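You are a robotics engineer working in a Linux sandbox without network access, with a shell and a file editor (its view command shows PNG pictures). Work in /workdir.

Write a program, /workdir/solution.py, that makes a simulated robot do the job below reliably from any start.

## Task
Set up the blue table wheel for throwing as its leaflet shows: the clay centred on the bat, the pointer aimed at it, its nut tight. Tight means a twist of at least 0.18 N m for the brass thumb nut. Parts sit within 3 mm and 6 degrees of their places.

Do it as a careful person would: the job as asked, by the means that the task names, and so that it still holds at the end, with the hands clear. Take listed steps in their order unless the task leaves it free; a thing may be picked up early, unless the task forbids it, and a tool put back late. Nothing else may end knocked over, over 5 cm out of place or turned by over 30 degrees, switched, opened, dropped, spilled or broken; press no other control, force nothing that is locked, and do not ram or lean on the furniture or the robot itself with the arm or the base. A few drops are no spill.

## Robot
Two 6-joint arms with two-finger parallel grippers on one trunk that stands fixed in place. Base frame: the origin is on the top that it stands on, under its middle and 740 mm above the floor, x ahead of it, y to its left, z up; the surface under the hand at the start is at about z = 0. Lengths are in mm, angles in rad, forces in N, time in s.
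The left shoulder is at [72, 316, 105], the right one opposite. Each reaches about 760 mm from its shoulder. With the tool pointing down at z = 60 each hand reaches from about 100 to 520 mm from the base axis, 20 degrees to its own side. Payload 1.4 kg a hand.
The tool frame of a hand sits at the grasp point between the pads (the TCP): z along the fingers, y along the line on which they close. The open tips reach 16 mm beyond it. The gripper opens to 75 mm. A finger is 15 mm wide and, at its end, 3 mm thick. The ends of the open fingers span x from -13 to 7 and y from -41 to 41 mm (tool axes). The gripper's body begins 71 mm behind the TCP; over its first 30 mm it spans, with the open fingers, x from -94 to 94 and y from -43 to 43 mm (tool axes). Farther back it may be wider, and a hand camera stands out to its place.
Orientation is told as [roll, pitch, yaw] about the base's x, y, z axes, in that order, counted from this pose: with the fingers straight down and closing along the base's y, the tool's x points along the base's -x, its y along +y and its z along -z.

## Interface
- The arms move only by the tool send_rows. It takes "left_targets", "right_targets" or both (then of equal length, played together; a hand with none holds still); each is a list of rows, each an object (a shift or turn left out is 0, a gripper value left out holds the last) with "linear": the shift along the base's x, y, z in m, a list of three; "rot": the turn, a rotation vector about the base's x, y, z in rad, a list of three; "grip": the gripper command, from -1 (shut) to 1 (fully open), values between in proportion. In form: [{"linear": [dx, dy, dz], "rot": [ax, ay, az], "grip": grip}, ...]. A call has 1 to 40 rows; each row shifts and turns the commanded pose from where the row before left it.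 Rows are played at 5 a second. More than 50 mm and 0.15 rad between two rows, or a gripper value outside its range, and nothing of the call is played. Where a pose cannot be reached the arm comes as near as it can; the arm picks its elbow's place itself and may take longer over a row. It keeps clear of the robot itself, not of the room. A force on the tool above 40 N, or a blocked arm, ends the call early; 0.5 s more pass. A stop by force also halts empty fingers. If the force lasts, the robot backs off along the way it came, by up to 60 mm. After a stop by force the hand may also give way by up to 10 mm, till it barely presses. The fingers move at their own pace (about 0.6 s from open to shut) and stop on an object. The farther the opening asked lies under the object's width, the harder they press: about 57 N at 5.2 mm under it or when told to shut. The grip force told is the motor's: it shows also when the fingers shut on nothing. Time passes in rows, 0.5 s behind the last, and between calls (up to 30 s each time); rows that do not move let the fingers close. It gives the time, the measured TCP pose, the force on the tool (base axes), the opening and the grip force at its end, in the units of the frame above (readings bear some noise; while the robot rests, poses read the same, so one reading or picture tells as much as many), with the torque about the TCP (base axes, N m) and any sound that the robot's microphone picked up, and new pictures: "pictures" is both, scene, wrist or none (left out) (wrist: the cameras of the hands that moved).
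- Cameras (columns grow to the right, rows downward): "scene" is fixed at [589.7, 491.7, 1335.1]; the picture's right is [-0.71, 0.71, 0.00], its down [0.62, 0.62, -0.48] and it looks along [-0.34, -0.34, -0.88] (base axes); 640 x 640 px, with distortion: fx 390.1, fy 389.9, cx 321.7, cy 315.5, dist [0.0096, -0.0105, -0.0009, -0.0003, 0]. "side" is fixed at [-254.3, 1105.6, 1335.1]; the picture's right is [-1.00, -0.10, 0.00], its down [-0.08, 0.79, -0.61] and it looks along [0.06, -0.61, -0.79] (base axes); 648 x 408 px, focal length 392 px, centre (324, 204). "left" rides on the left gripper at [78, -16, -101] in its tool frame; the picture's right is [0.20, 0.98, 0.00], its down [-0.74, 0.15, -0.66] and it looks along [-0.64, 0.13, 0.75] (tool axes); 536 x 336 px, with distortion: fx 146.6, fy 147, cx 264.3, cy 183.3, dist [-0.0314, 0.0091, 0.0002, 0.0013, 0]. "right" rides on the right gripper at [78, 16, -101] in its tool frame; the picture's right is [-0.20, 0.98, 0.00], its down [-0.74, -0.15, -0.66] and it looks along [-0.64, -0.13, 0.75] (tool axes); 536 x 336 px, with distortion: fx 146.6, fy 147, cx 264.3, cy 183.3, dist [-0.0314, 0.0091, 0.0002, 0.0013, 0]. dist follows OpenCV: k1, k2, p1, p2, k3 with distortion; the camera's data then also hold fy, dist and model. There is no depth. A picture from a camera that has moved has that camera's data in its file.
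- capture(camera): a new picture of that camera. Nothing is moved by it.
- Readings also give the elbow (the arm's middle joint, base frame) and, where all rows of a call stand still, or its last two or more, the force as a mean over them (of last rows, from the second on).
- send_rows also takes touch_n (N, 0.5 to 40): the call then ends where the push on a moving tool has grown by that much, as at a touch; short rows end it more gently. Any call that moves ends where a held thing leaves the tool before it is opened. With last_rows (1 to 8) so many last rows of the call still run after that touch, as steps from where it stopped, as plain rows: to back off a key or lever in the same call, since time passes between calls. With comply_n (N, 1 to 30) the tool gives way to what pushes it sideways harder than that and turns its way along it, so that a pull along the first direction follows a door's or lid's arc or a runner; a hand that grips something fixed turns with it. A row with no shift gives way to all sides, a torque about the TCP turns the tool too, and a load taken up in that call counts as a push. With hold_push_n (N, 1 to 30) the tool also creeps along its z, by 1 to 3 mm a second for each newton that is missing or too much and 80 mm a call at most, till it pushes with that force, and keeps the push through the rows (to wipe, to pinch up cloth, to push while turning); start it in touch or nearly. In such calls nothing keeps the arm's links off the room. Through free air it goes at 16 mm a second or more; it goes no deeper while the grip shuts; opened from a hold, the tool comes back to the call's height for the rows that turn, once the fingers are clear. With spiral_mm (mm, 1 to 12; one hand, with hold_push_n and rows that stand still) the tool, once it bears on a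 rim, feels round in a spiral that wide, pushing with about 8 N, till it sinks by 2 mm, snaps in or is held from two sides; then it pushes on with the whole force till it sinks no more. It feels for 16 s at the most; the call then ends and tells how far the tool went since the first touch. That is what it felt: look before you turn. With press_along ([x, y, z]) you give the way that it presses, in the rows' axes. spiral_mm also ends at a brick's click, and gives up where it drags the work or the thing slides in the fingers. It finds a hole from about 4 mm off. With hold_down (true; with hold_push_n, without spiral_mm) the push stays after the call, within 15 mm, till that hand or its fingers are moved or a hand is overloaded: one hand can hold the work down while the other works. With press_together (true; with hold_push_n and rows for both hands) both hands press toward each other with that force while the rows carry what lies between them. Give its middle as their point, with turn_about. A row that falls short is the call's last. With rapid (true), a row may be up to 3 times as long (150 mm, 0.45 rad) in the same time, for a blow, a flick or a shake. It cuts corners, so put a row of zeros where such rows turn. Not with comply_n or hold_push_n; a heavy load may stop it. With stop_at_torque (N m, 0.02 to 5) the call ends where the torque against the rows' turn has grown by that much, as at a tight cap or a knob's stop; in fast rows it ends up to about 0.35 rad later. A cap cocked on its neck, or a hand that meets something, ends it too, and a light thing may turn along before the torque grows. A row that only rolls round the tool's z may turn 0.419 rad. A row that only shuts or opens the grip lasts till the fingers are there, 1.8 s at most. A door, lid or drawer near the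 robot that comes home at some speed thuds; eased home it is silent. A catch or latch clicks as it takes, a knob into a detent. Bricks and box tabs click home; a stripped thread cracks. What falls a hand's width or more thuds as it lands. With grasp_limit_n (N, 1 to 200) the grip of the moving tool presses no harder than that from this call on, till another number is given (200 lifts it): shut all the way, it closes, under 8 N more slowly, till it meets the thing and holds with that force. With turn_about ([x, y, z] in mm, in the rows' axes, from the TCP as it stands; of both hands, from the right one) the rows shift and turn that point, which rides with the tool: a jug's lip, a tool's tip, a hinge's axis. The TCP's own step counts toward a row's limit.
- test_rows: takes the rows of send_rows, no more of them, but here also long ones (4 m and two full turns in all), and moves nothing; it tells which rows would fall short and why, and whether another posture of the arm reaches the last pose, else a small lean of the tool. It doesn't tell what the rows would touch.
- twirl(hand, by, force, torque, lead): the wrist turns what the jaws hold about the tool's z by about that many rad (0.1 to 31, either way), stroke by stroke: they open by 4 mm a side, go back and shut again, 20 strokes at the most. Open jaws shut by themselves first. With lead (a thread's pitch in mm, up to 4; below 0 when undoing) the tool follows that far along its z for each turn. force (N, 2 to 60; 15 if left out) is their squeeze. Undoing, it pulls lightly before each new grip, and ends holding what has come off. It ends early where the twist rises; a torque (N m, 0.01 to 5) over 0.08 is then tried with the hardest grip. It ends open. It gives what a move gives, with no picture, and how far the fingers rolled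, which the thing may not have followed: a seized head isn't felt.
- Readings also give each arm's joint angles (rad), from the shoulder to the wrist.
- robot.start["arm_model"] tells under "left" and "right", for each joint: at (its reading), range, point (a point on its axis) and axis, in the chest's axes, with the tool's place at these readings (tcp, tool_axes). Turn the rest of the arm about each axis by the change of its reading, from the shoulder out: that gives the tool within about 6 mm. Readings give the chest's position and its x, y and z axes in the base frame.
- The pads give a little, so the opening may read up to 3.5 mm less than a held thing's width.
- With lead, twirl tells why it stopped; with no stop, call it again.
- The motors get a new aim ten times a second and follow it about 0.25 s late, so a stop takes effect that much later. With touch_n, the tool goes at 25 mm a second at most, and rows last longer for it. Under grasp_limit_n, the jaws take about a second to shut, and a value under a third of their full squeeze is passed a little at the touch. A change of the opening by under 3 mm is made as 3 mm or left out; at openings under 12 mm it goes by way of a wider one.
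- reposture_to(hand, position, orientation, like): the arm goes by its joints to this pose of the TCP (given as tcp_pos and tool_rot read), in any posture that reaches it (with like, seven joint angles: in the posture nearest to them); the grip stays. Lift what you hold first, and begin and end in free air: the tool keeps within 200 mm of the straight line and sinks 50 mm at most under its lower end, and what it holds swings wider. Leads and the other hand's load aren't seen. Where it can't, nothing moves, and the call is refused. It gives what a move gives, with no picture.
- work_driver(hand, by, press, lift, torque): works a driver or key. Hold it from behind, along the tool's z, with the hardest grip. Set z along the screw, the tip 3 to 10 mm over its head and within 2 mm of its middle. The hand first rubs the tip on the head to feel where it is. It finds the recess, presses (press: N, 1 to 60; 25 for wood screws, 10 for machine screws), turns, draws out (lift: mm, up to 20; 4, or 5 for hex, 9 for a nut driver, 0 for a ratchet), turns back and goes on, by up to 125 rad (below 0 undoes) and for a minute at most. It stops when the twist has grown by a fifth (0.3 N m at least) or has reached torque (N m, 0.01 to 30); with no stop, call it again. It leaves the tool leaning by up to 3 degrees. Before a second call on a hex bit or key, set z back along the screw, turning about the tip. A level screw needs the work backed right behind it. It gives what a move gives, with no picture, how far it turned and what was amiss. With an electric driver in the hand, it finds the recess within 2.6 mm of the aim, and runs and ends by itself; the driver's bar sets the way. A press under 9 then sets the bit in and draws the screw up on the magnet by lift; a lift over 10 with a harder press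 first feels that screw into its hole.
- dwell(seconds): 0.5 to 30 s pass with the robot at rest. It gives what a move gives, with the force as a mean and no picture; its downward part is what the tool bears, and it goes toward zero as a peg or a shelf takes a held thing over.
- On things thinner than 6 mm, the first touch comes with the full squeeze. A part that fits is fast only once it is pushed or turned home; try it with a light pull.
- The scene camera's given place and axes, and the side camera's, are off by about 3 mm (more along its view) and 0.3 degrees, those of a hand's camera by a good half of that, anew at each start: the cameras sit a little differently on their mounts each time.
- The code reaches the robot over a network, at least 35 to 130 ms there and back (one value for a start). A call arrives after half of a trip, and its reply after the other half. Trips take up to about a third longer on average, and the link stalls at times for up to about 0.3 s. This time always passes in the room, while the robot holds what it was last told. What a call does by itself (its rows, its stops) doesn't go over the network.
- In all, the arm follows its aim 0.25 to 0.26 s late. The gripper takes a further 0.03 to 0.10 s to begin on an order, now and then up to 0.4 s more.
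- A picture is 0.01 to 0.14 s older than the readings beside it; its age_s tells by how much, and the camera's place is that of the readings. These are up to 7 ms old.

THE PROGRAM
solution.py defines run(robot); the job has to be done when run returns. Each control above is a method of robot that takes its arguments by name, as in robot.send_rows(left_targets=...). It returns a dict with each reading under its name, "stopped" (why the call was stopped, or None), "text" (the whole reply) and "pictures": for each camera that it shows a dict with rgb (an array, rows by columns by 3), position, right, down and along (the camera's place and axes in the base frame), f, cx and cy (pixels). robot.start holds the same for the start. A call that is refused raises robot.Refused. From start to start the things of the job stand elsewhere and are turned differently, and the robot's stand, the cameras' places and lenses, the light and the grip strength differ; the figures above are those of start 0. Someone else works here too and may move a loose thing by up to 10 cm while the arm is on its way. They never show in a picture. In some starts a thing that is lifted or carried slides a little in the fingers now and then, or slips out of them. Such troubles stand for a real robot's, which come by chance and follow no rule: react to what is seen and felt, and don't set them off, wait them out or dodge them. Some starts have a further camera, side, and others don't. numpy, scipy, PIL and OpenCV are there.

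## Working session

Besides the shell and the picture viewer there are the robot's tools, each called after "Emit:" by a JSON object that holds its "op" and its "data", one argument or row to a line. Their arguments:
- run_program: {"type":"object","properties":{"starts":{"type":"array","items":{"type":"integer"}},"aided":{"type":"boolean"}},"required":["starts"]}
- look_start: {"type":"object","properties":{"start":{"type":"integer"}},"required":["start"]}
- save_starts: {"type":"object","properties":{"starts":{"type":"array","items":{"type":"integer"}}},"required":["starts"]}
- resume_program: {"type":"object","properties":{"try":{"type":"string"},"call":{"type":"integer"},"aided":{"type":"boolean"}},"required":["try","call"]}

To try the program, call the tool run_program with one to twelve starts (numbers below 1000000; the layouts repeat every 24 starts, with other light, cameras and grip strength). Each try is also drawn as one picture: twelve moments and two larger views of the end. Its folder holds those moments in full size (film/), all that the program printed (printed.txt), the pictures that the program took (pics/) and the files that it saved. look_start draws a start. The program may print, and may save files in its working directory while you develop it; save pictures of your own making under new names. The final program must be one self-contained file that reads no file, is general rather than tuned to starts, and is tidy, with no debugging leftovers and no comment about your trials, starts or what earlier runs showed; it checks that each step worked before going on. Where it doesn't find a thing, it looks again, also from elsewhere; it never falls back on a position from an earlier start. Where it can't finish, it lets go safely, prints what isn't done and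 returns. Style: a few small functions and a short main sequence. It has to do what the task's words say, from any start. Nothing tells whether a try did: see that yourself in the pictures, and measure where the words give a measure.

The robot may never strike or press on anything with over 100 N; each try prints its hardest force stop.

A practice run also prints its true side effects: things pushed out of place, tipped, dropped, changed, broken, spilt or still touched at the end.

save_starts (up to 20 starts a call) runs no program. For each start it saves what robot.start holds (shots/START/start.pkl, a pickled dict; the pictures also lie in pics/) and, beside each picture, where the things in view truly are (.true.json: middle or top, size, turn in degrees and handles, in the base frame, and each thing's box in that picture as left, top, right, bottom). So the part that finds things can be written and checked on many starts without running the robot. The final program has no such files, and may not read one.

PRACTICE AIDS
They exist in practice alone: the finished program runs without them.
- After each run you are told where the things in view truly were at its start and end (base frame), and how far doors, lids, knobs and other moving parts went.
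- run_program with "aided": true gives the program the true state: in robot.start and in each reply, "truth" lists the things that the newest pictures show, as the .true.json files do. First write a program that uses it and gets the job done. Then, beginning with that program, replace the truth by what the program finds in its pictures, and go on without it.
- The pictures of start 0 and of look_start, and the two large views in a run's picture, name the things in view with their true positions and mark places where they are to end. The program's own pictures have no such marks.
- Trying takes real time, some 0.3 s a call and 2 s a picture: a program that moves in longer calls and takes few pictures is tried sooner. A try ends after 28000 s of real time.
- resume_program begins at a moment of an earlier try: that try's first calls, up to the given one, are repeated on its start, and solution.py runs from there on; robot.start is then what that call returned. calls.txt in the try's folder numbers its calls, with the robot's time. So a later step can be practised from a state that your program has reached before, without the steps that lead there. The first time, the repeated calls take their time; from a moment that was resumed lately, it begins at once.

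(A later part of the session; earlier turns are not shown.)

```bash
cd /workdir && cat src/10_poses.py src/20_shapes.py src/30_kinematics.py
```

```text
"""Sets up the blue table wheel in the order of its leaflet.

The edges of the parts' models are matched in the hand cameras' pictures. One
Kalman filter gathers from them where each part is and how far each arm truly
lies from its readings. Lengths are in mm, angles in rad, forces in N.
"""
import contextlib
import copy
import functools
import itertools
from typing import NamedTuple

import cv2
import numpy as np
from numpy.linalg import inv, norm
from scipy.spatial import ConvexHull
from scipy.spatial.distance import cdist
from scipy.spatial.transform import Rotation

DEG = np.pi / 180
X, Y, Z = np.eye(3)


class Failed(Exception):
    """A step did not work."""


class Lost(Failed):
    """A thing is not where it was taken to be."""

    def __init__(self, thing, how):
        super().__init__(f'the {thing.name} {how}')
        self.thing = thing


# ---------------------------------------------------------------------- poses

def pose(shift=(0, 0, 0), turn=(0, 0, 0)):
    T = np.eye(4)
    T[:3, :3] = cv2.Rodrigues(np.array(turn, float))[0]
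    T[:3, 3] = shift
    return T


def step(v):
    return pose(v[:3], v[3:])


def spin(angle, axis=Z):
    return pose(turn=angle * axis)


def lifted(T, height):
    return pose(height * Z) @ T


def offset(A, B):
    """Shift and rotation vector, in the base's axes, that lead from A to B."""
    turn = Rotation.from_matrix(B[:3, :3] @ A[:3, :3].T).as_rotvec()
    return np.r_[B[:3, 3] - A[:3, 3], turn]


def apart(A, B):
    return norm(offset(A, B) * [1, 1, 1, 80, 80, 80])


def shifted(T, v):
    """The pose that the offset v leads to."""
    return pose(T[:3, 3] + v[:3], v[3:]) @ pose(-T[:3, 3]) @ T


def between(A, B, share):
    return shifted(A, share * offset(A, B))


def place(T, points):
    return points @ T[:3, :3].T + T[:3, 3]


def adjoint(T):
    """Carries a small motion from T's own axes to those that T is given in."""
    A = np.zeros((6, 6))
    A[:3, :3] = A[3:, 3:] = T[:3, :3]
    A[:3, 3:] = np.cross(T[:3, 3], T[:3, :3].T).T
    return A


def unit(v):
    return v / (norm(v, axis=-1, keepdims=True) + 1e-9)


def turns(n):
    return np.arange(n) * 2 * np.pi / n


DOWN = spin(np.pi, Y)


def tool(point, heading, tilt, lean=0.0):
    """The tool with its fingers tilted from straight down toward a heading."""
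    return pose(point, heading * Z) @ spin(lean, X) @ spin(-tilt, Y) @ DOWN


# --------------------------------------------------------------------- shapes

def lathe(profile, x=0, y=0, sides=24):
    a = np.linspace(0, 2 * np.pi, sides, endpoint=False)
    return np.array([(x + r * np.cos(t), y + r * np.sin(t), z) for r, z in profile for t in a])


def rod(r, z0, z1, x=0, y=0, sides=24):
    return lathe([(r, z0), (r, z1)], x, y, sides)


def half_lathe(profile, sides):
    return np.array([(r * np.cos(t), r * np.sin(t), z) for r, z in profile
                     for t in np.linspace(1 / r, np.pi - 1 / r, sides + 1)])


def block(hx, hy, z0, z1, x=0, y=0):
    return np.array(list(itertools.product((x - hx, x + hx), (y - hy, y + hy), (z0, z1))), float)


def edge_points(a, b, normals):
    """Rows of a point on the edge, the stretch it stands for and both faces' normals."""
    n = int(norm(b - a) / 2.5) + 1
    return [np.r_[a + (b - a) * (k + 0.5) / n, (b - a) / n, normals] for k in range(n)]


class Solid:
    """The convex hull of some points, less convex holes."""

    def __init__(self, points, *holes):
        hull = ConvexHull(points)
        self.planes = hull.equations[np.unique(hull.equations.round(4) + 0.0, axis=0, return_index=True)[1]]
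        self.middle = (points.min(0) + points.max(0)) / 2
        self.radius = norm(points - self.middle, axis=1).max()
        self.holes = [Solid(hole) for hole in holes]
        normal, rows = hull.equations[:, :3], []
        for i, (corners, neighbours) in enumerate(zip(hull.simplices, hull.neighbors)):
            for k, j in enumerate(neighbours):
                if j > i and normal[i] @ normal[j] < 0.99999:
                    rows += edge_points(*points[np.delete(corners, k)], np.r_[normal[i], normal[j]])
        self.edges = np.array(rows)
        rims = []
        for hole in self.holes:
            E = hole.edges
            rims.append(E[((E[:, 6:9] * E[:, 9:]).sum(1) < 0.8) & (self.depth(E[:, :3]) < 0.1)]
                        * np.repeat([1, -1], 6))
            hole.planes = hole.planes[norm(hole.planes[:, None] - self.planes, axis=2).min(1) > 1e-3]
        E = np.vstack([self.edges] + rims)
        self.edges = E[self.gap(E[:, :3]) < 0.1]

    def depth(self, points):
        return (points @ self.planes[:, :3].T + self.planes[:, 3]).max(1)

    def gap(self, points):
        """At most the distance from each point to the solid; negative inside it."""
        return np.max([self.depth(points)] + [-hole.depth(points) for hole in self.holes], 0)

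    def span(self, eye, rays, grow):
        slope = rays @ self.planes[:, :3].T
        slope[np.abs(slope) < 1e-9] = 1e-9
        t = (grow - self.planes[:, 3] - self.planes[:, :3] @ eye) / slope
        return np.where(slope < 0, t, 0).max(1), np.where(slope > 0, t, 1).min(1)

    def hides(self, eye, points, grow):
        """Which of the points can't be seen from the eye."""
        hidden = crosses(eye, points, self.middle, self.radius + 3)
        if hidden.any():
            rays = points[hidden] - eye
            enter, leave = self.span(eye, rays, grow)
            inside = np.minimum(leave, 1) - np.maximum(enter, 0)
            for hole in self.holes:
                a, b = hole.span(eye, rays, 0.1)
                inside -= (np.minimum(b, leave) - np.maximum(a, enter)).clip(0)
            hidden[hidden] = inside * norm(rays, axis=1) > 0.2
        return hidden


def crosses(eye, points, middle, radius):
    """Which lines from the eye to the points pass through a ball."""
    rays = points - eye
    t = (rays @ (middle - eye) / (rays ** 2).sum(1)).clip(0, 1)
    return norm(eye + rays * t[:, None] - middle, axis=1) < radius


class Shape:
    def __init__(self, *solids, edges=None, grow=-0.05):
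        self.solids, self.grow = solids, grow
        self.edges = np.vstack([s.edges for s in solids]) if edges is None else edges
        points = np.vstack([s.edges[:, :3] for s in solids])
        self.middle = (points.min(0) + points.max(0)) / 2
        self.radius = norm(points - self.middle, axis=1).max()
        self.points = points[np.unique((points / 8).round(), axis=0, return_index=True)[1]]

    def hides(self, eye, points):
        hidden = crosses(eye, points, self.middle, self.radius + 3)
        if hidden.any():
            hidden[hidden] = np.any([solid.hides(eye, points[hidden], self.grow) for solid in self.solids], 0)
        return hidden


DECK = 66.3
SOCKET = pose((101.9, -101.9, 0), np.pi / 4 * Z)


def wheel_shape():
    corner = [8 * np.array([np.cos(a) * np.cos(e), np.sin(a) * np.cos(e), np.sin(e)])
              for a, e in itertools.product(np.linspace(0, np.pi / 2, 4), repeat=2)]
    body = np.array([(i * (117 + x), j * (117 + y), h) for i in (1, -1) for j in (1, -1)
                     for x, y, z in corner for h in (DECK - 8 + z, 8 - z)])
    pegs = [Solid(lathe([(4, DECK), (4, 80), (2.5, 82)], i * 55.2, j * 75.6))
            for i in (1, -1) for j in (1, -1)]
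    return Shape(Solid(body), *pegs,
                 Solid(lathe([(20, DECK), (20, 81.3), (19, 82.3)], sides=32)), Solid(rod(14, 82.3, 94.3)),
                 Solid(np.vstack([block(6, 10.5, 94.3, 110.5), block(5, 10.5, 94.3, 112)])),
                 Solid(place(SOCKET, block(11.8, 11.8, DECK, 96.3)), place(SOCKET, block(6.5, 6.5, DECK, 96.3))))


def pan_shape():
    return Shape(Solid(half_lathe([(114.6, 0), (122, 40)], 48),
                       lathe([(111.3, 3.6), (118.1, 40)], sides=96), rod(24.4, 0, 5)),
                 Solid(half_lathe([(28.3, 3.6), (28.3, 19.6)], 16), rod(24.4, 3.6, 19.6, sides=32)),
                 *[Solid(rod(8.7, 3.6, 18, i * 75.7, 55.4), rod(4.75, 3.6, 18, i * 75.7, 55.4)) for i in (1, -1)])


def disc(r, z0, z1, finger_hole, finger_x, pin_hole, *holes):
    return Solid(rod(r, z0, z1, sides=96), *holes,
                 *[rod(finger_hole, z0, z1, x=i * finger_x, sides=32) for i in (1, -1)],
                 *[rod(pin_hole, z0, z1, y=i * 58.1, sides=16) for i in (1, -1)])


def finger_shape(side):
    """One finger, its pad in the plane y = 0, with the two edges that stand out in pictures."""
    flip = np.array([1, side, 1])
    levels = [np.array([(x0, 0, z), (7.1, 0, z), (7.1, thick, z), (x0 + slant, thick, z)]) * flip
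              for z, x0, thick, slant in ((16, -3.5, 2.6, 0), (-12, -28, 7.4, 8), (-50, -62, 25, 30), (-75, -88, 30, 0))]
    lines = [[(7.0, 3.0, 13), (7.1, 7.4, -12), (7.3, 18.2, -38)],
             [(-7.1, -0.2, 12), (-29.3, 1.0, -12), (-54.3, 2.8, -40)]]
    edges = [row for line in np.array(lines) * flip for a, b in zip(line, line[1:])
             for row in edge_points(a, b, np.zeros(6))]
    return Shape(*[Solid(np.vstack(pair)) for pair in zip(levels, levels[1:])], edges=np.array(edges), grow=1.2)


SHAPES = {
    'wheel': wheel_shape(),
    'pan': pan_shape(),
    'head': Shape(disc(75, 11.4, 20, 14, 36, 3.5, block(6.5, 11, 11.4, 20)), Solid(rod(20, 0, 11.4))),
    'bat': Shape(disc(78, 0, 9, 13.2, 50.2, 6.85)),
    'rack': Shape(Solid(block(70, 22, 0, 30)), Solid(block(6, 6, 30, 114, x=45))),
    'bare rack': Shape(Solid(block(70, 22, 0, 30), block(6.5, 6.5, 4, 30, x=45), *[rod(3.5, 10, 30, x, sides=12) for x in (-50, -5)])),
    'pin': Shape(Solid(lathe([(6, 0), (6, 8.5), (4.5, 10)])), Solid(rod(3, -12, 0, sides=16))),
    'ball': Shape(Solid(lathe([(21.5, 0), (24.3, 4.1), (25.5, 8.2), (26, 13)] +
                              [(26 * np.cos(e), 20.4 + 23.8 * np.sin(e)) for e in np.linspace(0, 1.45, 10)], sides=32))),
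    'post': Shape(Solid(block(6, 6, 1.7, 110.3)), Solid(block(4, 4, 110.3, 122.5)), Solid(rod(2.8, 122.5, 136, sides=16))),
    'pointer': Shape(Solid(block(11, 11, 0, 14.8), block(4.5, 4.5, 0, 14.8)), Solid(block(32.3, 6, 0.5, 9.4, x=43.3)),
                     Solid(np.vstack([block(0, 6, 2, 8, x=75.6), block(0, 0.5, 5, 6, x=100)]))),
    'nut': Shape(Solid(rod(13.2, 4, 14.2, sides=32), rod(3.1, 4, 14.2, sides=16)), Solid(rod(7, 0, 4))),
}
FINGERS = {side: finger_shape(side) for side in (1, -1)}
PALM = Shape(Solid(block(50, 75, -200, -62, x=-43)), edges=np.zeros((0, 12)))


# ----------------------------------------------------------------- kinematics

LOWER = np.array([-2.583, -1.536, 0.035, -1.536, 0.035, -2.059])
UPPER = np.array([3.019, 2.059, 3.054, 1.536, 3.107, 2.059])
STRAIGHT = np.array([0, 0, np.pi / 2, 0, np.pi / 2, 0])
FLANGE = pose((166.3, 0, -44), np.pi / 2 * Y)
MASSES = [(1, (0, 0, 132), 1.4), (2, (120, 0, 55), 1.0), (3, (50, 0, 40), 0.45),
          (4, (10, 0, 0), 0.4), (6, (-35, 0, -90), 0.7)]


class Chain:
    """The joints of one arm; sign is 1 for the right arm and -1 for the left."""

    def __init__(self, sign):
        self.sign = sign
        self.links = np.array([(60, -300 * sign, 105), (20, 0, 0), (0, 0, 264), (245, 0, 60), (74, 0, 0), (0, 0, 0)])
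        self.axes = np.array([sign * Z, Y, Y, Y, -sign * Z, sign * X])

    def frames(self, q):
        """The frames of the six joints and of the tool."""
        F = list(itertools.accumulate(map(pose, self.links, self.axes * (q - STRAIGHT)[:, None]), np.matmul))
        return np.array(F + [F[-1] @ FLANGE])

    def screws(self, F):
        """The motion that each joint gives, one to a column."""
        axes = (F[:6, :3, :3] @ self.axes[:, :, None])[:, :, 0]
        return np.c_[np.cross(F[:6, :3, 3], axes), axes].T

    def loads(self, F, payload):
        """The torque of gravity on each joint, in N m."""
        screws, torque = self.screws(F), np.zeros(6)
        for link, point, mass in MASSES + [(6, *payload)]:
            x, y, _ = place(F[link], np.array(point))
            torque[:link + 1] -= 9.8e-3 * mass * (np.array([0, 0, 1, y, -x, 0]) @ screws)[:link + 1]
        return torque

    def joints(self, T):
        """The joint angles for a pose of the tool, and how far they are from their limits."""
        x, y, z = T[:3, 3] - 44 * T[:3, 0] - 166.3 * T[:3, 2] - self.links[0]
        heading = np.arctan2(y, x)
        M = spin(-heading) @ T
        yaw, pitch = np.arcsin(np.clip(M[1, 2], -1, 1)), np.arctan2(-M[2, 2], M[0, 2])
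        M = spin(-yaw) @ spin(-pitch, Y) @ M
        out, up = np.hypot(x, y) - 20 - 74 * np.cos(pitch), z + 74 * np.sin(pitch)
        forearm, reach = np.hypot(245, 60), np.hypot(out, up)
        bend = np.arccos(np.clip((reach ** 2 - 264 ** 2 - forearm ** 2) / (2 * 264 * forearm), -1, 1))
        shoulder = np.arctan2(out, up) - np.arctan2(forearm * np.sin(bend), 264 + forearm * np.cos(bend))
        elbow = bend + np.arctan2(60, 245)
        q = np.array([self.sign * heading, shoulder, elbow, pitch + np.pi / 2 - shoulder - elbow,
                      np.pi / 2 - self.sign * yaw, self.sign * np.arctan2(M[2, 1], M[1, 1])])
        return q, min((q - LOWER).min(), (UPPER - q).min(), (264 + forearm - reach) / 100)


@functools.lru_cache
def hand_balls(opening, sign):
    """Balls (x, y, z, r) in the tool frame that fill the fingers, the palm and the camera."""
    balls = []
    for side in (1, -1):
        for z, x0, x1, thick in ((14.5, -2, 5.5, 3), (8, -9, 5, 4), (0, -16, 4.5, 5.3), (-12, -25, 3.5, 7.4),
                                 (-25, -34, 1, 13), (-38, -44, -2, 18), (-52, -68, -7, 28)):
            count = 2 + int((x1 - x0) / max(thick, 6))
            balls += [(x, side * (opening + thick) / 2, z, thick / 2) for x in np.linspace(x0, x1, count)]
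        balls += [(x, side * y, -74, 15) for x in (-10, -44, -78) for y in (12, max(36, opening / 2 + 14))]
    balls += [(x, sign * x / 5, -109, 6) for x in (0, 20, 40, 60)] + [(85.5, sign * 17.6, -109, 16)]
    return np.array(balls + [(-44, 0, -105, 33), (-44, 0, -140, 33), (-44, 0, -175, 36)])


ARM_BALLS = {2: np.array([(x, 0, 60, 36) for x in range(0, 250, 50)]),
             3: np.array([(0, 0, 0, 42), (37, 0, 40, 38), (74, 0, 55, 40)])}


def place_balls(T, balls):
    return np.c_[place(T, balls[:, :3]), balls[:, 3]]
```

```bash
cd /workdir && cat src/40_belief.py src/50_vision.py
```

```text
# ----------------------------------------------------------------- the filter

SURPRISE = np.array([2, 2, 2, 0.01, 0.01, 0.01])
SLIDE = np.array([2, 0.1, 2, 0.005, 0.1, 0.005])
TURNED = np.array([0, 0, 0, 0, 0, 0.08])


class Belief:
    """Small corrections to all poses and to both arms' models, with their covariance."""

    def __init__(self):
        self.mean, self.cov = np.zeros(0), np.zeros((0, 0))

    def add(self, sigma):
        n = len(self.mean)
        self.mean, self.cov = np.pad(self.mean, (0, len(sigma))), np.pad(self.cov, (0, len(sigma)))
        index = np.arange(n, n + len(sigma))
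        self.fade(index, 0, sigma)
        return index

    def fade(self, index, keep, sigma):
        """Keeps this share of what is known about some corrections."""
        self.mean[index] *= keep
        self.cov[index] *= np.reshape(keep, (-1, 1))
        self.cov[:, index] *= keep
        self.cov[index, index] += (1 - np.square(keep)) * np.square(sigma)

    def learn(self, H, error, sigma):
        """Takes in that H times the change of the corrections is the error, give or take sigma."""
        gain = self.cov @ H.T @ inv(H @ self.cov @ H.T + np.diag(np.square(sigma)))
        self.mean = self.mean + gain @ error
        self.cov = self.cov - gain @ H @ self.cov


class Body:
    """Something with a pose, on the table or riding on a parent."""

    def __init__(self, belief, T, sigma=(), parent=None, shape=None, name=''):
        self.belief, self.T, self.parent, self.shape, self.name = belief, T, parent, shape, name
        self.index = belief.add(sigma)

    @property
    def local(self):
        return self.T @ step(self.belief.mean[self.index]) if len(self.index) else self.T

    @property
    def pose(self):
        return self.parent.pose @ self.local if self.parent else self.local

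    @property
    def held(self):
        return isinstance(self.parent, Arm)

    def jacobian(self):
        J = self.parent.jacobian() if self.parent else np.zeros((6, len(self.belief.mean)))
        if len(self.index):
            J[:, self.index] += adjoint(self.pose)
        return J

    def motion_against(self, other):
        """How the corrections move this body against another, in this body's axes."""
        return adjoint(inv(self.pose)) @ (self.jacobian() - (other.jacobian() if other else 0))

    def put(self, T, sigma, parent=None):
        """Forgets the old pose for a new one, given against the parent."""
        self.T, self.parent = T, parent
        self.belief.fade(self.index, 0, sigma)

    def attach(self, parent):
        """From now on the body rides on the parent, where it is."""
        belief, F = self.belief, np.eye(len(self.belief.mean))
        F[self.index] = self.motion_against(parent)
        self.T, self.parent = (inv(parent.pose) if parent else np.eye(4)) @ self.pose, parent
        belief.mean[self.index] = 0
        belief.cov = F @ belief.cov @ F.T

    @property
    def slack(self):
        """How far the body may have moved unnoticed, and the frame in whose axes that is told."""
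        return (SLIDE, self.parent.pose @ pose(8 * Z)) if self.held else (SURPRISE, self.pose)

    def spread(self, sigma, frame):
        A = adjoint(inv(self.pose) @ frame)
        return A * np.square(sigma) @ A.T

    def loosen(self, sigma, frame):
        """The body may have moved by about sigma in the frame's axes."""
        self.belief.cov[np.ix_(self.index, self.index)] += self.spread(sigma, frame)

    def settle(self, T, sigma, frame, other=None):
        """The body is known to lie at T against the other, give or take sigma in the frame's axes."""
        H = adjoint(inv(frame) @ self.pose) @ self.motion_against(other)
        self.belief.learn(H, offset(np.eye(4), inv(frame) @ T @ inv(self.pose) @ frame), sigma)


# --------------------------------------------------------------------- vision

SEEN = 0.35  # the least share of a thing's edges that must be found in a picture
THERE = 0.45  # the share that shows it to be still in its place
FOUND = 0.52  # and to be in a new one
SWELL = 1.0  # pixels
BLURS = (8, 8, 5, 3, 2, 2, 1)


def gradients(image):
    return [cv2.Sobel(np.float32(image), -1, *order, scale=1 / 8) for order in ((1, 0), (0, 1))]


def gain_for(picture):
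    """The factor that brings a camera's edges to a standard strength."""
    return float(70 / np.percentile(norm(np.dstack(gradients(picture['rgb'])), axis=2), 98))


def unhidden(eye, points, bodies):
    """Which of the points none of the bodies hides from the eye."""
    seen = np.ones(len(points), bool)
    for body in bodies:
        to_body = inv(body.pose)
        seen[seen] = ~body.shape.hides(place(to_body, eye), place(to_body, points[seen]))
    return seen


def search(sights, T, moves, doubt, blurs=BLURS):
    """Breeds from some motions of a body at T the one that brings its edges onto those in the pictures."""
    chance, firm = np.random.default_rng(0), inv(doubt)
    sights = [(view, E[::len(E) // 120 + 1]) for view, E in sights if len(E)]
    stiffness = sum(view.stiffness(E, T) for view, E in sights) / len(sights)
    for r in blurs:
        score = sum(view.nearness(E, T, moves, r) for view, E in sights) / len(sights) - 0.003 * (moves @ firm * moves).sum(1)
        best = moves[np.argsort(-score)[:60]]
        spread = np.linalg.cholesky(inv(4 * firm + stiffness / (0.3 * r) ** 2))
        moves = np.vstack([best, np.repeat(best, 14, 0) + chance.normal(size=(840, 6)) @ spread.T])
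    return score.max(), best[0]


class Match(NamedTuple):
    fit: float      # the share of the edges in sight that were found
    support: float  # how many these are
    pose: np.ndarray
    move: np.ndarray
    information: np.ndarray
    pull: np.ndarray


class View:
    """A picture, with the camera's body and the things that may block its sight."""

    def __init__(self, picture, gain, camera, hand, things, balls):
        self.gain, self.camera, self.hand, self.things, self.balls = gain, camera, hand, things, balls
        self.image = picture['rgb'].astype(np.float32)
        self.size = np.array(self.image.shape[1::-1])
        self.focal = np.array([picture['f'], picture.get('fy', picture['f'])])
        self.centre = np.array([picture['cx'], picture['cy']])
        self.dist = [float(k) for k in picture.get('dist', np.zeros(5))]
        self.unexplained = np.ones(self.image.shape[:2], np.float32)

    def pixels(self, points):
        """Where points, given in the camera's frame, lie in the picture."""
        depth = np.maximum(points[..., 2], 1e-3)
        x, y = (points[..., 0] / depth).clip(-3, 3), (points[..., 1] / depth).clip(-3, 3)
        k1, k2, p1, p2, k3 = self.dist
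        r = np.minimum(x * x + y * y, 5)
        gain = 1 + r * (k1 + r * (k2 + r * k3))
        return np.stack([x * gain + 2 * p1 * x * y + p2 * (r + 2 * x * x),
                         y * gain + p1 * (r + 2 * y * y) + 2 * p2 * x * y], -1) * self.focal + self.centre

    def covers(self, uv):
        return ((uv > 2) & (uv < self.size - 3)).all(-1)

    def in_sight(self, body, points):
        """Which of the points, given in the base frame, are in the picture and not hidden by another body."""
        camera = self.camera.pose
        Q = place(inv(camera), points)
        seen = self.covers(self.pixels(Q)) & (Q[:, 2] > 20)
        for ball in self.balls[norm(self.balls[:, :3] - camera[:3, 3], axis=1) < norm(Q, axis=1).max(initial=0) + 40]:
            seen &= ~crosses(camera[:3, 3], points, ball[:3], ball[3])
        seen[seen] = unhidden(camera[:3, 3], points[seen], [other for other in self.hand + self.things if other is not body])
        return seen

    def edges(self, body, T, alone=False):
        """The creases and outlines that are in sight with the body at T."""
        E, eye = body.shape.edges, place(inv(T), self.camera.pose[:3, 3])
        rays = eye - E[:, :3]
        E = E[((E[:, 6:9] * E[:, 9:]).sum(1) < 0.6) | ((rays * E[:, 6:9]).sum(1) * (rays * E[:, 9:]).sum(1) < 0)]
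        E = E if alone else E[self.in_sight(body, place(T, E[:, :3]))]
        return E[~body.shape.hides(eye, E[:, :3])] if body.shape.grow < 0 else E

    def project(self, E, T):
        """The edges' pixels, normals and weights, and how a motion of their body shifts the pixels."""
        T = inv(self.camera.pose) @ T
        Q = place(T, E[:, :3])
        uv = self.pixels(Q)
        along = self.pixels(Q + E[:, 3:6] @ T[:3, :3].T) - uv
        slope = np.stack([(self.pixels(Q + 0.1 * axis) - uv) * 10 for axis in T[:3, :3].T], 2)
        return (uv, unit(along) @ [[0, 1], [-1, 0]], np.minimum(norm(along, axis=1), 2.5) / 2.5,
                np.concatenate([slope, np.cross(E[:, None, :3], slope)], 2))

    def edge_maps(self):
        """For each blur and each of eight directions: how near each pixel is to such an edge."""
        gx, gy = gradients(self.image * self.gain)
        xx, xy, yy = [(a * b).sum(2) for a, b in ((gx, gx), (gx, gy), (gy, gy))]
        power = [c * c * xx + 2 * c * s * xy + s * s * yy for c, s in np.float32([np.cos(turns(16)), np.sin(turns(16))]).T[:8]]
        strength = [self.unexplained * p / (p + 50) * (p / (xx + yy + 1)) ** 3 for p in power]
        return {r: np.array([cv2.GaussianBlur(cv2.dilate(s, np.ones((r | 1, r | 1))), (0, 0), r / 2) -
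                             0.6 * cv2.blur(cv2.dilate(s, np.ones((r | 1, r | 1))), (31, 31)) for s in strength])
                for r in set(BLURS)}

    def blank_known(self):
        """Keeps the known things' edges, and all of those that have none, out of the edge maps."""
        for body in self.things:
            u, v = self.project(self.edges(body, body.pose), body.pose)[0].round().astype(int).T
            self.unexplained[v, u] = 0
            for solid in body.shape.solids * (not len(body.shape.edges)):
                Q = place(inv(self.camera.pose) @ body.pose, solid.edges[:, :3])
                Q = Q[Q[:, 2] > 0.35 * np.abs(Q[:, :2]).max(1)]
                if len(Q):
                    cv2.fillConvexPoly(self.unexplained, cv2.convexHull(np.int32(self.pixels(Q))), 0)
        self.unexplained = cv2.erode(self.unexplained, np.ones((4, 4)))

    def stiffness(self, E, T):
        """The mean square by which a motion of the body shifts its edges across themselves."""
        _, across, weight, J = self.project(E, T)
        J = np.einsum('ni,nij->nj', across, J)
        return J.T * weight @ J / weight.sum()

    def nearness(self, E, T, moves, blur):
        """For each motion of the body: how near its edges come to like ones in the picture."""
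        weight, T = self.project(E, T)[2], inv(self.camera.pose) @ T
        turned = np.float32(Rotation.from_rotvec(-moves[:, 3:]).as_matrix() @ T[:3, :3].T)
        Q = np.float32(E[:, :3]) @ turned + np.float32(place(T, moves[:, None, :3]))
        uv = self.pixels(Q)
        along = self.pixels(Q + np.float32(E[:, 3:6]) @ turned) - uv
        way = np.int32(np.arctan2(along[..., 1], along[..., 0]) * 8 / np.pi + 12.5) % 8
        u, v = [np.int32(uv[..., k] + 0.5).clip(0, self.size[k] - 1) for k in (0, 1)]
        return (self.edge_maps[blur][way, v, u] * self.covers(uv)) @ weight / weight.sum()

    def nearest_edge(self, uv, across, reach):
        """The distance across to the likeliest edge at each pixel, and the edge's strength."""
        s = np.arange(-reach.max() - 1, reach.max() + 1.1, 0.5)
        grid, along = uv[:, None] + across[:, None] * s[:, None], across[:, None, ::-1] * [1, -1]
        profile = sum(cv2.remap(self.image, np.float32(grid + k * along), None, cv2.INTER_CUBIC,
                                borderMode=cv2.BORDER_REPLICATE) for k in (-0.9, 0, 0.9)) / 3
        slope = norm(profile[:, 2:] - profile[:, :-2], axis=2) * self.gain
        a, b, c = slope[:, :-2], slope[:, 1:-1], slope[:, 2:]
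        where = s[2:-2] + 0.25 * (c - a) / np.maximum(2 * b - a - c, 1e-6)
        b = b * ((b > a) & (b >= c) & (np.abs(where) < reach[:, None]))
        best = np.arange(len(uv)), (np.minimum(b, 25) * np.exp(-(s[2:-2] / reach[:, None]) ** 2)).argmax(1)
        return where[best] * (b[best] > 0), b[best] ** 2 / (b[best] ** 2 + 100)

    def refine(self, body, move, doubt, reaches):
        """Fits the body to the nearest edges, starting from a motion of it."""
        for k, reach in enumerate(reaches):
            T = body.pose @ step(move)
            if k % 4 == 0:
                E = self.edges(body, T)
            if len(E) < 6:
                return Match(0.0, 0.0, T, move, np.zeros((6, 6)), np.zeros(6))
            uv, across, length, J = self.project(E, T)
            J = np.einsum('ni,nij->nj', across, J)
            reach = 1.6 + np.minimum(2.5 * np.sqrt((J @ doubt * J).sum(1)), reach)
            miss, strength = self.nearest_edge(uv, across, reach)
            weight = length * strength / ((0.3 * reach) ** 2 + miss ** 2)
            # Blur makes a thing look stouter or slimmer, which must not be taken for its distance.
            swell = (unit(J[:, :3]) * unit(E[:, 6:9] + E[:, 9:])).sum(1)
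            J = J - np.outer(swell, swell * weight @ J) / (swell ** 2 @ weight + 1 / SWELL ** 2)
            information, pull = J.T * weight @ J, J.T * weight @ miss
            last, move = move, np.linalg.solve(inv(doubt) + information, pull + information @ move)
        fit = np.average(strength * (np.abs(miss) < 0.9), weights=length)
        # Errors that many edges share set a floor under what one picture can tell.
        ray, size = place(inv(T), self.camera.pose[:3, 3]) - body.shape.middle, norm(uv.std(0)) + 1
        floor = np.diag([0.08 ** 2] * 3 + [(0.15 / size) ** 2] * 3)
        floor[:3, :3] += np.outer(ray, ray) * (0.25 / size) ** 2
        A = adjoint(pose(body.shape.middle)) * max(1, 0.75 / (fit + 0.01)) ** 3
        soften = inv(np.eye(6) + information @ A @ floor @ A.T)
        return Match(fit, fit * length.sum(), T, last, soften @ information, soften @ pull)

    def match(self, body, thorough):
        """The best fit near the body's pose; a thorough one also tries farther off."""
        A = body.motion_against(self.camera)
        doubt = A @ body.belief.cov @ A.T + 1e-4 * np.diag(SURPRISE ** 2)
        best = self.refine(body, np.zeros(6), doubt, (8, 6, 4, 3, 2, 1, 0.5, 0))
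        if thorough and 0 < best.fit < 0.85:
            doubt = 2 * doubt + body.spread(*body.slack)
            moves = np.random.default_rng(0).normal(size=(2000, 6)) @ np.linalg.cholesky(doubt).T
            _, move = search([(self, self.edges(body, body.pose))], body.pose, moves, doubt)
            other = self.refine(body, move, doubt, (2, 2, 1, 1, 0.5, 0))
            if other.support > best.support and other.fit > best.fit + (0.15 if body.held else 0.04):
                if body.parent and other.fit > best.fit + 0.15:
                    body.loosen(*body.slack)
                return other
        return best

    def observe(self, body, thorough=False, match=None):
        """Corrects the belief by the body's edges; gives the share of them that fits."""
        match, belief = match or self.match(body, thorough), body.belief
        if match.fit > SEEN:
            prior, seen = belief.mean.copy(), inv(self.camera.pose) @ match.pose
            for _ in range(3):
                A = body.motion_against(self.camera)
                gain = belief.cov @ A.T @ inv(np.eye(6) + match.information @ A @ belief.cov @ A.T)
                error = offset(np.eye(4), inv(body.pose) @ self.camera.pose @ seen) + A @ (belief.mean - prior)
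                belief.mean = prior + gain @ (match.pull + match.information @ error)
            cov = belief.cov - gain @ match.information @ A @ belief.cov
            belief.cov = (cov + cov.T) / 2
        return match.fit
```

```bash
cd /workdir && cat src/60_arm.py src/70_cell.py
```

```text
# ------------------------------------------------------------------- the arms

PLAY = np.array([0.0025, 0.002, 0.002, 0.003, 0.004, 0.004])
# Joint offsets, sag for each N m, play, and the shift and turn of the arm's foot and of its tool.
MODEL_SIGMA = np.r_[[0.01, 0.01, 0.015, 0.025, 0.035, 0.035], [0.001, 0.002, 0.004, 0.012, 0.012, 0.012], PLAY,
                    [2, 2, 1.5, 0.01, 0.015, 0.005], [2, 2, 2, 0.01, 0.01, 0.015]]
NO_LOAD = (0, 0, 0), 0.0


def rows_along(poses, grip):
    rows = [offset(A, B) for A, B in zip(poses, poses[1:])]
    return [dict(linear=list(v[:3] / 1000), rot=list(v[3:]), **({} if grip is None else {'grip': grip})) for v in rows]


def grip_for(opening):
    return None if opening is None else float(np.clip(opening / 37.5 - 1, -1, 1))


def least_gap(points, solids):
    return min([points[:, 2].min()] + [solid.gap(place(to_solid, points)).min() for to_solid, _, solid in solids])


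def room(balls, solids, spare=0.0):
    """The least gap from the balls to the table and the solids, as a share of the gap that they need."""
    points, size, need = balls[:, :3], balls[:, 3], 0.5 + balls[:, 3] / 3 + spare
    least = ((points[:, 2] - size) / need).min()
    for entry in solids:
        if isinstance(entry, np.ndarray):
            gap = (cdist(points, entry[:, :3]) - entry[:, 3]).min(1)
            least = min(least, ((gap - size) / need).min())
            continue
        to_solid, middle, solid = entry
        near = norm(points - middle, axis=1) < solid.radius + size + need
        if near.any():
            least = min(least, ((solid.gap(place(to_solid, points[near])) - size[near]) / need[near]).min())
    return min(least, 1.0)


class Arm:
    """An arm and its hand. Its pose is where the tool truly is, its reading what the motors tell."""

    def __init__(self, cell, side):
        self.cell, self.side, self.belief = cell, side, cell.belief
        self.chain = Chain(1 if side == 'right' else -1)
        self.index = self.belief.add(MODEL_SIGMA)
        self.hold, self.payload, self.q, self.balked = None, NO_LOAD, np.zeros(6), []
        self.fingers = {s: Body(self.belief, np.eye(4), parent=self, shape=FINGERS[s], name='finger') for s in FINGERS}
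        self.palm = Body(self.belief, np.eye(4), parent=self, shape=PALM, name='palm')
        self.read(cell.robot.start)
        picture = cell.robot.start['pictures'][side]
        camera = pose(picture['position'])
        camera[:3, :3] = Rotation.from_matrix(np.transpose([picture[k] for k in ('right', 'down', 'along')])).as_matrix()
        self.camera = Body(self.belief, inv(self.reading) @ camera, [1.7] * 3 + [0.003] * 3, self)
        self.gain, self.parked = gain_for(picture), self.bulk(self.lookout(-25 * self.chain.sign))

    def read(self, reply):
        self.reading = pose(reply[self.side + '_tcp_pos'], Rotation.from_euler('xyz', reply[self.side + '_tool_rot']).as_rotvec()) @ DOWN
        self.opening, self.force = reply[self.side + '_grip_width'], np.array(reply[self.side + '_contact_force'])
        self.twist = reply[self.side + '_wrist_torque'][2]
        q, _ = self.chain.joints(self.reading)
        self.belief.fade(self.index[12:18], np.exp(-np.abs(q - self.q) / 0.15), PLAY)
        self.q, self.frames = q, self.chain.frames(q)
        self.loads = self.chain.loads(self.frames, self.payload)
        for side, finger in self.fingers.items():
            finger.T = pose(side * self.opening / 2 * Y)

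    def true_pose(self, q, loads):
        offsets, sag, play, foot, tip = self.belief.mean[self.index].reshape(5, 6)
        return step(foot) @ self.chain.frames(q + offsets + sag * loads + play)[6] @ step(tip)

    @property
    def pose(self):
        return self.true_pose(self.q, self.loads)

    def jacobian(self):
        J, screws = np.zeros((6, len(self.belief.mean))), self.chain.screws(self.frames)
        J[:, self.index] = np.hstack([screws, screws * self.loads, screws, np.eye(6), adjoint(self.pose)])
        return J

    def aim(self, T):
        """The reading at which the tool truly is at T."""
        A = T
        for _ in range(3):
            q, _ = self.chain.joints(A)
            frames = self.chain.frames(q)
            A = frames[6] @ inv(self.true_pose(q, self.chain.loads(frames, self.payload))) @ T
        return A

    def balls(self, frames=None, T=None, opening=None):
        """Balls that fill the arm and its hand, as they are or with the tool at T."""
        frames, T = (self.frames, self.pose) if frames is None else (frames, T)
        hand = place_balls(T, hand_balls(round(self.opening if opening is None else opening), self.chain.sign))
        return np.vstack([hand] + [place_balls(frames[k], balls) for k, balls in ARM_BALLS.items()])

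    def lookout(self, azimuth, out=0.0):
        """The frames with the hand high over the top and its camera looking down."""
        return self.chain.frames(np.array([self.chain.sign * azimuth * DEG, out, 1.25 - out, 1.5, np.pi / 2, 0]))

    def bulk(self, frames):
        """Balls that the other arm keeps out of when this one stands so."""
        upper_arm = place_balls(frames[1], np.array([(0, 0, z, 40) for z in range(0, 300, 66)]))
        return np.vstack([self.balls(frames, frames[6], 75)[-17:], upper_arm]) + [0, 0, 0, 65]

    @property
    def other(self):
        return next(arm for arm in self.cell.arms if arm is not self)

    @property
    def held(self):
        return [thing for thing in self.cell.things if thing.parent is self]

    def ease(self, T, opening, solids):
        """How well the arm can stand with its tool at T: 1 is in comfort, below 0 not at all."""
        q, margin = self.chain.joints(T)
        if -0.05 < margin < 0.25:
            q, margin = self.chain.joints(self.aim(T))
        if margin < 0.03:
            return margin - 0.03
        balls = self.balls(self.chain.frames(q), T, opening)
        from_foot = norm(place(T, self.camera.T[:3, 3])[:2] - self.chain.links[0, :2])
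        ease = min((margin - 0.03) / 0.15, max(0.1, from_foot / 50 - 1.7), room(balls, solids + [self.other.parked]))
        return ease * 0.3 ** sum(apart(T, other) < 20 for other in self.balked)

    def travel(self, T, opening=None):
        """Goes to the true pose T in an arc by the joints, clear of everything."""
        for _ in range(3):
            stopped = self.send([self.chain.frames(q)[6] for q in self.route(T, opening)[1:]], opening)['stopped']
            if norm(offset(self.pose, T)[:3]) < 18:
                return
        self.balked.append(T)
        raise Failed(f'the {self.side} arm was held up on its way ({stopped or "out of reach"})')

    def route(self, T, opening):
        """The lowest arc that has room."""
        solids, best = self.cell.solids(self.held) + [self.other.bulk(self.other.frames)], (-np.inf, None)
        for knots in self.detours(self.aim(T)):
            path = self.arc(knots)
            best = max(best, (self.clearance(path, opening, solids), path), key=lambda b: b[0])
            if best[0] > 0.85:
                break
        if best[0] < -0.1:
            self.balked.append(T)
            raise Failed(f'no clear way for the {self.side} arm')
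        log('   route', round(best[0], 2), max(self.chain.frames(q)[6][2, 3] for q in best[1]).round())
        return best[1]

    def detours(self, reading):
        """Fours of postures that span ever higher ways to a reading: first over both ends, then with the arm drawn in."""
        chance, (goal, _) = np.random.default_rng(0), self.chain.joints(reading)
        for rise in np.linspace(0, 300, 50):
            over = [self.chain.joints(lifted(T, rise * chance.uniform(0.3, 1)))[0] for T in (self.reading, reading)]
            yield np.array([self.q, *over, goal])
        for rise in np.linspace(0.2, 1.6, 100):
            high = np.r_[chance.uniform([-0.7, 0.7, 1.0], [0.3, 1.3, 1.5]), np.pi / 2]
            knots = self.q + np.outer([0, *chance.uniform([0, 0.7], [0.3, 1]), 1], goal - self.q)
            knots[1:3, 1:5] += rise * chance.uniform(0.3, 1, (2, 1)) * (high - knots[1:3, 1:5])
            yield knots

    def arc(self, knots):
        """Postures along the curve that four postures span, a row apart, slow at both ends."""
        def curve(n):
            t = np.linspace(0, 1, n + 1)[:, None]
            t = t - 0.7 * np.sin(2 * np.pi * t) / (2 * np.pi)
            blend = np.hstack([(1 - t) ** 3, 3 * t * (1 - t) ** 2, 3 * t * t * (1 - t), t ** 3])
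            return (blend @ knots).clip(LOWER + 0.01, UPPER - 0.01)
        poses = [self.chain.frames(q)[6] for q in curve(12)]
        steps = np.array([offset(A, B) for A, B in zip(poses, poses[1:])])
        return curve(int(12 * max(norm(steps[:, :3], axis=1).max() / 40, norm(steps[:, 3:], axis=1).max() / 0.125)) + 2)

    def clearance(self, path, opening, solids):
        """The room for the arm and its load along a path; it needs more, the farther it is from the ends."""
        frames = [self.chain.frames(q) for q in path]
        load = [np.c_[place(part.local, part.shape.points), np.zeros(len(part.shape.points))] for part in self.held]
        balls, spare = [], []
        for row, (q, F) in enumerate(zip(path[1:], frames[1:])):
            T = self.true_pose(q, self.chain.loads(F, self.payload))
            away = min(apart(F[6], end[6]) for end in (frames[0], frames[-1]))
            balls.append(np.vstack([self.balls(F, T, opening if row > 1 else None)] + [place_balls(T, b) for b in load]))
            spare.append(np.full(len(balls[-1]), min(0.35 * away, 20)))
        return room(np.vstack(balls), solids, np.concatenate(spare))

    def call(self, control, **options):
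        reply = getattr(self.cell.robot, control)(**options)
        for arm in self.cell.arms:
            arm.read(reply)
        return reply

    def send(self, readings, opening=None, **options):
        """Goes through these readings, a row to each; gives the last reply."""
        rows = rows_along([self.reading, *readings], grip_for(opening))
        for k in range(0, len(rows), 40):
            reply = self.call('send_rows', **{self.side + '_targets': rows[k:k + 40]}, **options)
            if self.held and (self.opening < self.hold.grasp.width / 2 or 'left the tool' in (reply['stopped'] or '')):
                raise Lost(self.held[0], 'slipped out of the fingers')
            if reply['stopped']:
                break
        return reply

    def move(self, T, opening=None, pace=25, **options):
        """Goes straight to the true pose T, by pace mm a row."""
        v = offset(self.reading, self.aim(T))
        n = int(max(norm(v[:3]) / pace, norm(v[3:]) / 0.12)) + 1
        return self.send([shifted(self.reading, v * (k + 1) / n) for k in range(n)], opening, **options)

    def reach(self, T, within=0.7, **options):
        """Moves to T and takes up what the soft joints leave undone."""
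        for share in (1, 0.7, 0.6, 0.6, 0.5):
            reply = self.move(between(self.pose, T, share), **options)
            if reply['stopped'] or norm(offset(self.pose, T) * [1, 1, 0.6, 40, 40, 40]) < within:
                break
        return reply

    def grip(self, opening, **options):
        return self.send([self.reading], opening, **options)

    def frozen(self):
        """The camera, the palm and the fingers, tied to the present posture."""
        still, bodies = copy.copy(self), [copy.copy(body) for body in (self.camera, self.palm, *self.fingers.values())]
        for body in bodies:
            body.parent = still
        return bodies

    def view(self, picture=None):
        picture = picture or self.grip(None, pictures='wrist')['pictures'][self.side]
        (camera, *hand), others = self.frozen(), self.other.balls()
        return View(picture, self.gain, camera, hand + self.other.frozen()[2:], self.cell.things, others[others[:, 3] > 8])

    def look(self, *wanted, view=None):
        """Takes a picture and learns from all that it shows; gives how well each thing fits."""
        view = view or self.view()
        if self.opening > 60 and not self.held:
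            for finger in view.hand[1:3]:
                view.observe(finger)
        eye = self.camera.pose[:3, 3]
        near = [b for b in self.cell.things if b not in wanted and norm(b.pose[:3, 3] - eye) < 450 + b.shape.radius]
        return {body: view.observe(body, body in wanted) for body in [*wanted, *near]}


# ------------------------------------------------------------ finding the parts

NO_EDGES = np.zeros((0, 12))
# What stands round the wheel and must be left alone: its leaflet, the other kit and that kit's leaflet.
BENCH = Shape(Solid(np.vstack([block(110, 216, 0, 0, 316), block(36, 216, 285, 285, 390)])),
              *[Solid(rod(24, 0, top, x, -500)) for x, top in ((-120, 11), (-42, 11), (36, 11), (115, 39))],
              Solid(block(140, 35, 0, 75, 0, -595)), Solid(block(160, 100, 0, 200, 0, -750)),
              Solid(np.vstack([block(120, 220, 0, 0, 296, -760), block(40, 220, 290, 290, 376, -760)])), edges=NO_EDGES)
TRUNK = Shape(Solid(block(40, 40, 0, 900)), *[Solid(points) for y in (300, -300) for points in
                                               (block(40, 105, 0, 12, 60, y), rod(45, 0, 160, 60, y))], edges=NO_EDGES)
REST = Shape(Solid(block(42, 55, -28, -0.5)), edges=NO_EDGES)
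IN_RACK = [('pin', (-50, 0, 30)), ('pin', (-5, 0, 30)), ('post', (45, 0, 4))]
GRID = 3
TONES = np.array([(1 / 3, 1 / 3, 1 / 3), (1, -1.22, 0.22), (0.133, 1.133, -0.867)])


class Looks(NamedTuple):
    """How a part shows on the top. Colours are brightness, redness and yellowness against the top's."""
    colour: tuple
    spread: tuple
    level: float          # the height of its outline over its origin
    headings: np.ndarray  # those that look different
    feet: tuple = (0,)    # the heights at which it may lie


LOOKS = {
    'wheel': Looks((-0.2, -0.62, -0.76), (1, 0.35, 0.4), DECK, np.arange(-40, 41, 10) * DEG),
    'pan': Looks((0.5, -0.115, -0.16), (0.9, 0.06, 0.18), 20, turns(24)),
    'head': Looks((0.6, -0.13, -0.22), (0.6, 0.06, 0.15), 20, turns(18) / 2),
    'bat': Looks((-0.3, 0.6, -0.16), (1, 0.3, 0.3), 9, turns(18) / 2, (28, 0)),
    'rack': Looks((0.3, 0, 0.16), (0.45, 0.06, 0.1), 30, turns(36)),
    'pointer': Looks((-1.3, -0.05, -0.85), (0.9, 0.3, 0.45), 7, turns(36)),
    'ball': Looks((-0.1, -0.08, 0.25), (0.8, 0.045, 0.15), 22, turns(1)),
    'nut': Looks((-0.45, -0.08, 0.8), (0.8, 0.25, 0.45), 10, turns(1)),
}


@functools.lru_cache
def stencil(name, heading):
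    """Weights that are positive on a part's outline from above and negative round it."""
    shape, gap = SHAPES[name], round(LOOKS[name].level / 2.5 / GRID)
    n = int(norm(shape.points[:, :2], axis=1).max() / GRID) + gap + 4
    points = np.stack(np.mgrid[-n:n + 1, -n:n + 1, -1:0], -1).reshape(-1, 3) * GRID @ spin(heading)[:3, :3]
    inside = shape.hides(3000 * Z, points).reshape(2 * n + 1, -1)
    away = cv2.distanceTransform(np.uint8(~inside), cv2.DIST_L2, 5)
    ring = (away > gap) & (away <= gap + 3)
    return inside / inside.sum() - 0.8 * ring / ring.sum()


def plane(level):
    """A grid of points at one height over the top."""
    x, y = np.mgrid[20:780:GRID, -520:950:GRID]
    return np.stack([x, y, np.full(x.shape, level)], -1)


def sharpness(view, points):
    """How well the picture shows these points of the top; 0 where something known hides the top."""
    eye = view.camera.pose[:3, 3]
    rays = points.reshape(-1, 3) - eye
    weight = (-rays[:, 2] * 500 ** 2 / norm(rays, axis=1) ** 3) ** 2
    weight *= (rays[:, 2] < 0) & (weight > 0.03)
    weight[weight > 0] *= view.in_sight(None, eye + (rays * (0.5 - eye[2]) / rays[:, 2:])[weight > 0])
    return np.minimum(weight, 2).reshape(points.shape[:-1])


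def tones(view, points):
    uv = np.float32(view.pixels(place(inv(view.camera.pose), points)))
    return np.log(cv2.remap(view.image, uv, None, cv2.INTER_LINEAR) + 8) @ TONES.T


def top_colour(view):
    points = plane(0)[::4, ::4]
    seen, colour = tones(view, points)[sharpness(view, points) > 0], np.array([4.45, 0.18, 2.46])
    for width in (0.07, 0.06, 0.04, 0.04):
        alike = (np.abs(seen - colour) < [1, width, 2 * width]).all(1)
        colour = np.median(seen[alike], 0) if alike.any() else colour
    return colour


def guesses(views, name):
    """The few poses at which a part's outline covers its colour best, each with its score."""
    looks, maps = LOOKS[name], []
    for foot in looks.feet:
        points, likeness, total = plane(foot + looks.level), 0, 0.05
        for view in views:
            weight = cv2.resize(sharpness(view, points[1::3, 1::3]), points.shape[1::-1])
            off = (tones(view, points) - top_colour(view) - looks.colour) / looks.spread
            likeness += weight * np.exp(-np.square(np.square(off)).sum(2))
            total += weight
        maps.append([cv2.filter2D(np.float32(likeness / total), -1, stencil(name, a), borderType=cv2.BORDER_CONSTANT)
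                     for a in looks.headings])
    scores = np.array(maps)
    least = max(0.15, 0.75 * scores.max())
    for _ in range(4):
        f, k, i, j = np.unravel_index(scores.argmax(), scores.shape)
        if scores[f, k, i, j] > least:
            yield pose([*points[i, j, :2], looks.feet[f]], looks.headings[k] * Z), scores[f, k, i, j]
        scores[f, np.cos(looks.headings - looks.headings[k]) > 0.95, max(i - 6, 0):i + 7, max(j - 6, 0):j + 7] = 0


class Cell:
    """The robot, the things that it has seen and those that it still misses."""

    def __init__(self, robot):
        self.robot, self.belief = robot, Belief()
        self.things = [Body(self.belief, np.eye(4), shape=TRUNK)]
        self.arms = [Arm(self, side) for side in ('left', 'right')]
        self.missing = [Body(self.belief, None, np.ones(6), shape=SHAPES[name], name=name)
                        for name in ('wheel', 'head', 'pan', 'pan', 'bat', 'rack', 'pointer', 'ball', 'nut')]

    def named(self, name):
        return [thing for thing in self.things if thing.name == name]

    def solids(self, without=()):
        posed = [(thing.pose, solid) for thing in self.things if thing not in without for solid in thing.shape.solids]
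        return [(inv(T), place(T, solid.middle), solid) for T, solid in posed]

    def seek(self, views):
        """Looks for the missing parts in these pictures."""
        sigma = [6, 6, 0.2, 0.002, 0.002, 0.12]
        for part in list(self.missing):
            if part.name != 'wheel' and not self.named('wheel'):
                break
            best = 0, None, []
            for T, score in guesses(views, part.name):
                part.put(T, sigma)
                worth = {view: sharpness(view, place(T, part.shape.points)).mean() for view in views}
                good = sorted([view for view in views if worth[view] > 0.1 * max(worth.values())], key=worth.get)[::-1]
                fit = np.mean([view.match(part, True).fit for view in good[:2]] or 0)
                log('      cand', part.name, show(T), round(score, 2), round(fit, 2), len(good))
                if fit > (0.2 if part.name == 'ball' else 0.45):
                    best = max(best, (fit + score, T, good), key=lambda b: b[0])
            if best[0]:
                part.put(best[1], sigma)
                first, *rest = best[2]
                match = first.match(part, True)
                part.loosen([50, 50, 0, 0, 0, 0.3], part.pose)
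                first.observe(part, match=match)
                for view in rest:
                    view.observe(part, True)
                self.enter(part)

    def enter(self, part):
        """Adds a part that was found, and what goes with it."""
        self.missing.remove(part)
        self.things.append(part)
        if part.name == 'wheel':
            self.things.append(Body(self.belief, np.eye(4), parent=part, shape=BENCH))
        if part.name == 'bat' and part.pose[2, 3] > 20:
            self.things.append(Body(self.belief, part.pose, shape=REST, name='rest'))
        if part.name == 'rack':
            part.shape = SHAPES['bare rack']
            self.things += [Body(self.belief, pose(at), [0.5, 0.5, 0.2, 0.01, 0.01, 0.03], part, SHAPES[name], name)
                            for name, at in IN_RACK]

    def ground(self, points):
        """The height of the parts that lie at each of these points of the top."""
        height, parts = np.zeros(len(points)), [thing for thing in self.things if thing.name]
        for rise in 2.0 ** np.arange(7, -2, -1):
            height += rise * ~unhidden(1e5 * Z, points + np.outer(height + rise, Z), parts)
        return height

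    def bears(self, part, T, within):
        """Whether the part could lie at T: on the top or on another part, and inside nothing."""
        points, fixed = place(T, part.shape.points), [thing for thing in self.things if not thing.name]
        return least_gap(points, self.solids()) > -within and least_gap(points, self.solids(fixed)) < within

    def levelled(self, part, T, lie):
        """The pose near T at which the part lies level so."""
        middle, (x, y, _) = place(T, part.shape.middle), (T @ inv(lie))[:3, 0]
        T = pose(middle * [1, 1, 0], np.arctan2(y, x) * Z) @ pose(-place(lie, part.shape.middle) * [1, 1, 0]) @ lie
        points = place(T, part.shape.points)
        return lifted(T, np.percentile(self.ground(points * [1, 1, 0]), 85))

    def hunt(self, part, lies, views, point, reach):
        """The likeliest poses for a part that lies about a point in one of several ways, level or not."""
        chance, size, found = np.random.default_rng(0), part.shape.radius, []
        tilt = 0.25 if size > 50 else 0.03
        spots = chance.normal(size=(30000, 3)) * [reach, reach, 0]
        spots[:, 2] = self.ground(point + spots + chance.normal(size=spots.shape) * [size / 3, size / 3, 0])
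        for lie, heading in itertools.product(lies, turns(12)):
            level = pose(point, heading * Z) @ pose(-place(lie, part.shape.middle) * [1, 1, 0])
            T, A = level @ lie, adjoint(inv(lie))
            shifts = spots[chance.integers(len(spots), size=min(150 * reach, 9000))] @ level[:3, :3]
            leans = chance.normal(size=(len(shifts), 3)) * [tilt * size, tilt, tilt] * chance.integers(2, size=(len(shifts), 1))
            moves = np.c_[shifts + leans[:, :1] * Z, leans[:, 1:], chance.uniform(-0.27, 0.27, len(shifts))] @ A.T
            doubt = A * np.square([2 * reach, 2 * reach, 150, tilt, tilt, 0.3]) @ A.T
            score, move = search([(view, view.edges(part, T, alone=True)) for view in views], T, moves, doubt,
                                 [r for r in BLURS[:-1] if r < max(4, size / 5)])
            found.append((score, T @ step(move), lie))
        return [(T, lie) for _, T, lie in sorted(found, key=lambda f: -f[0]) if self.bears(part, T, 12)]
```

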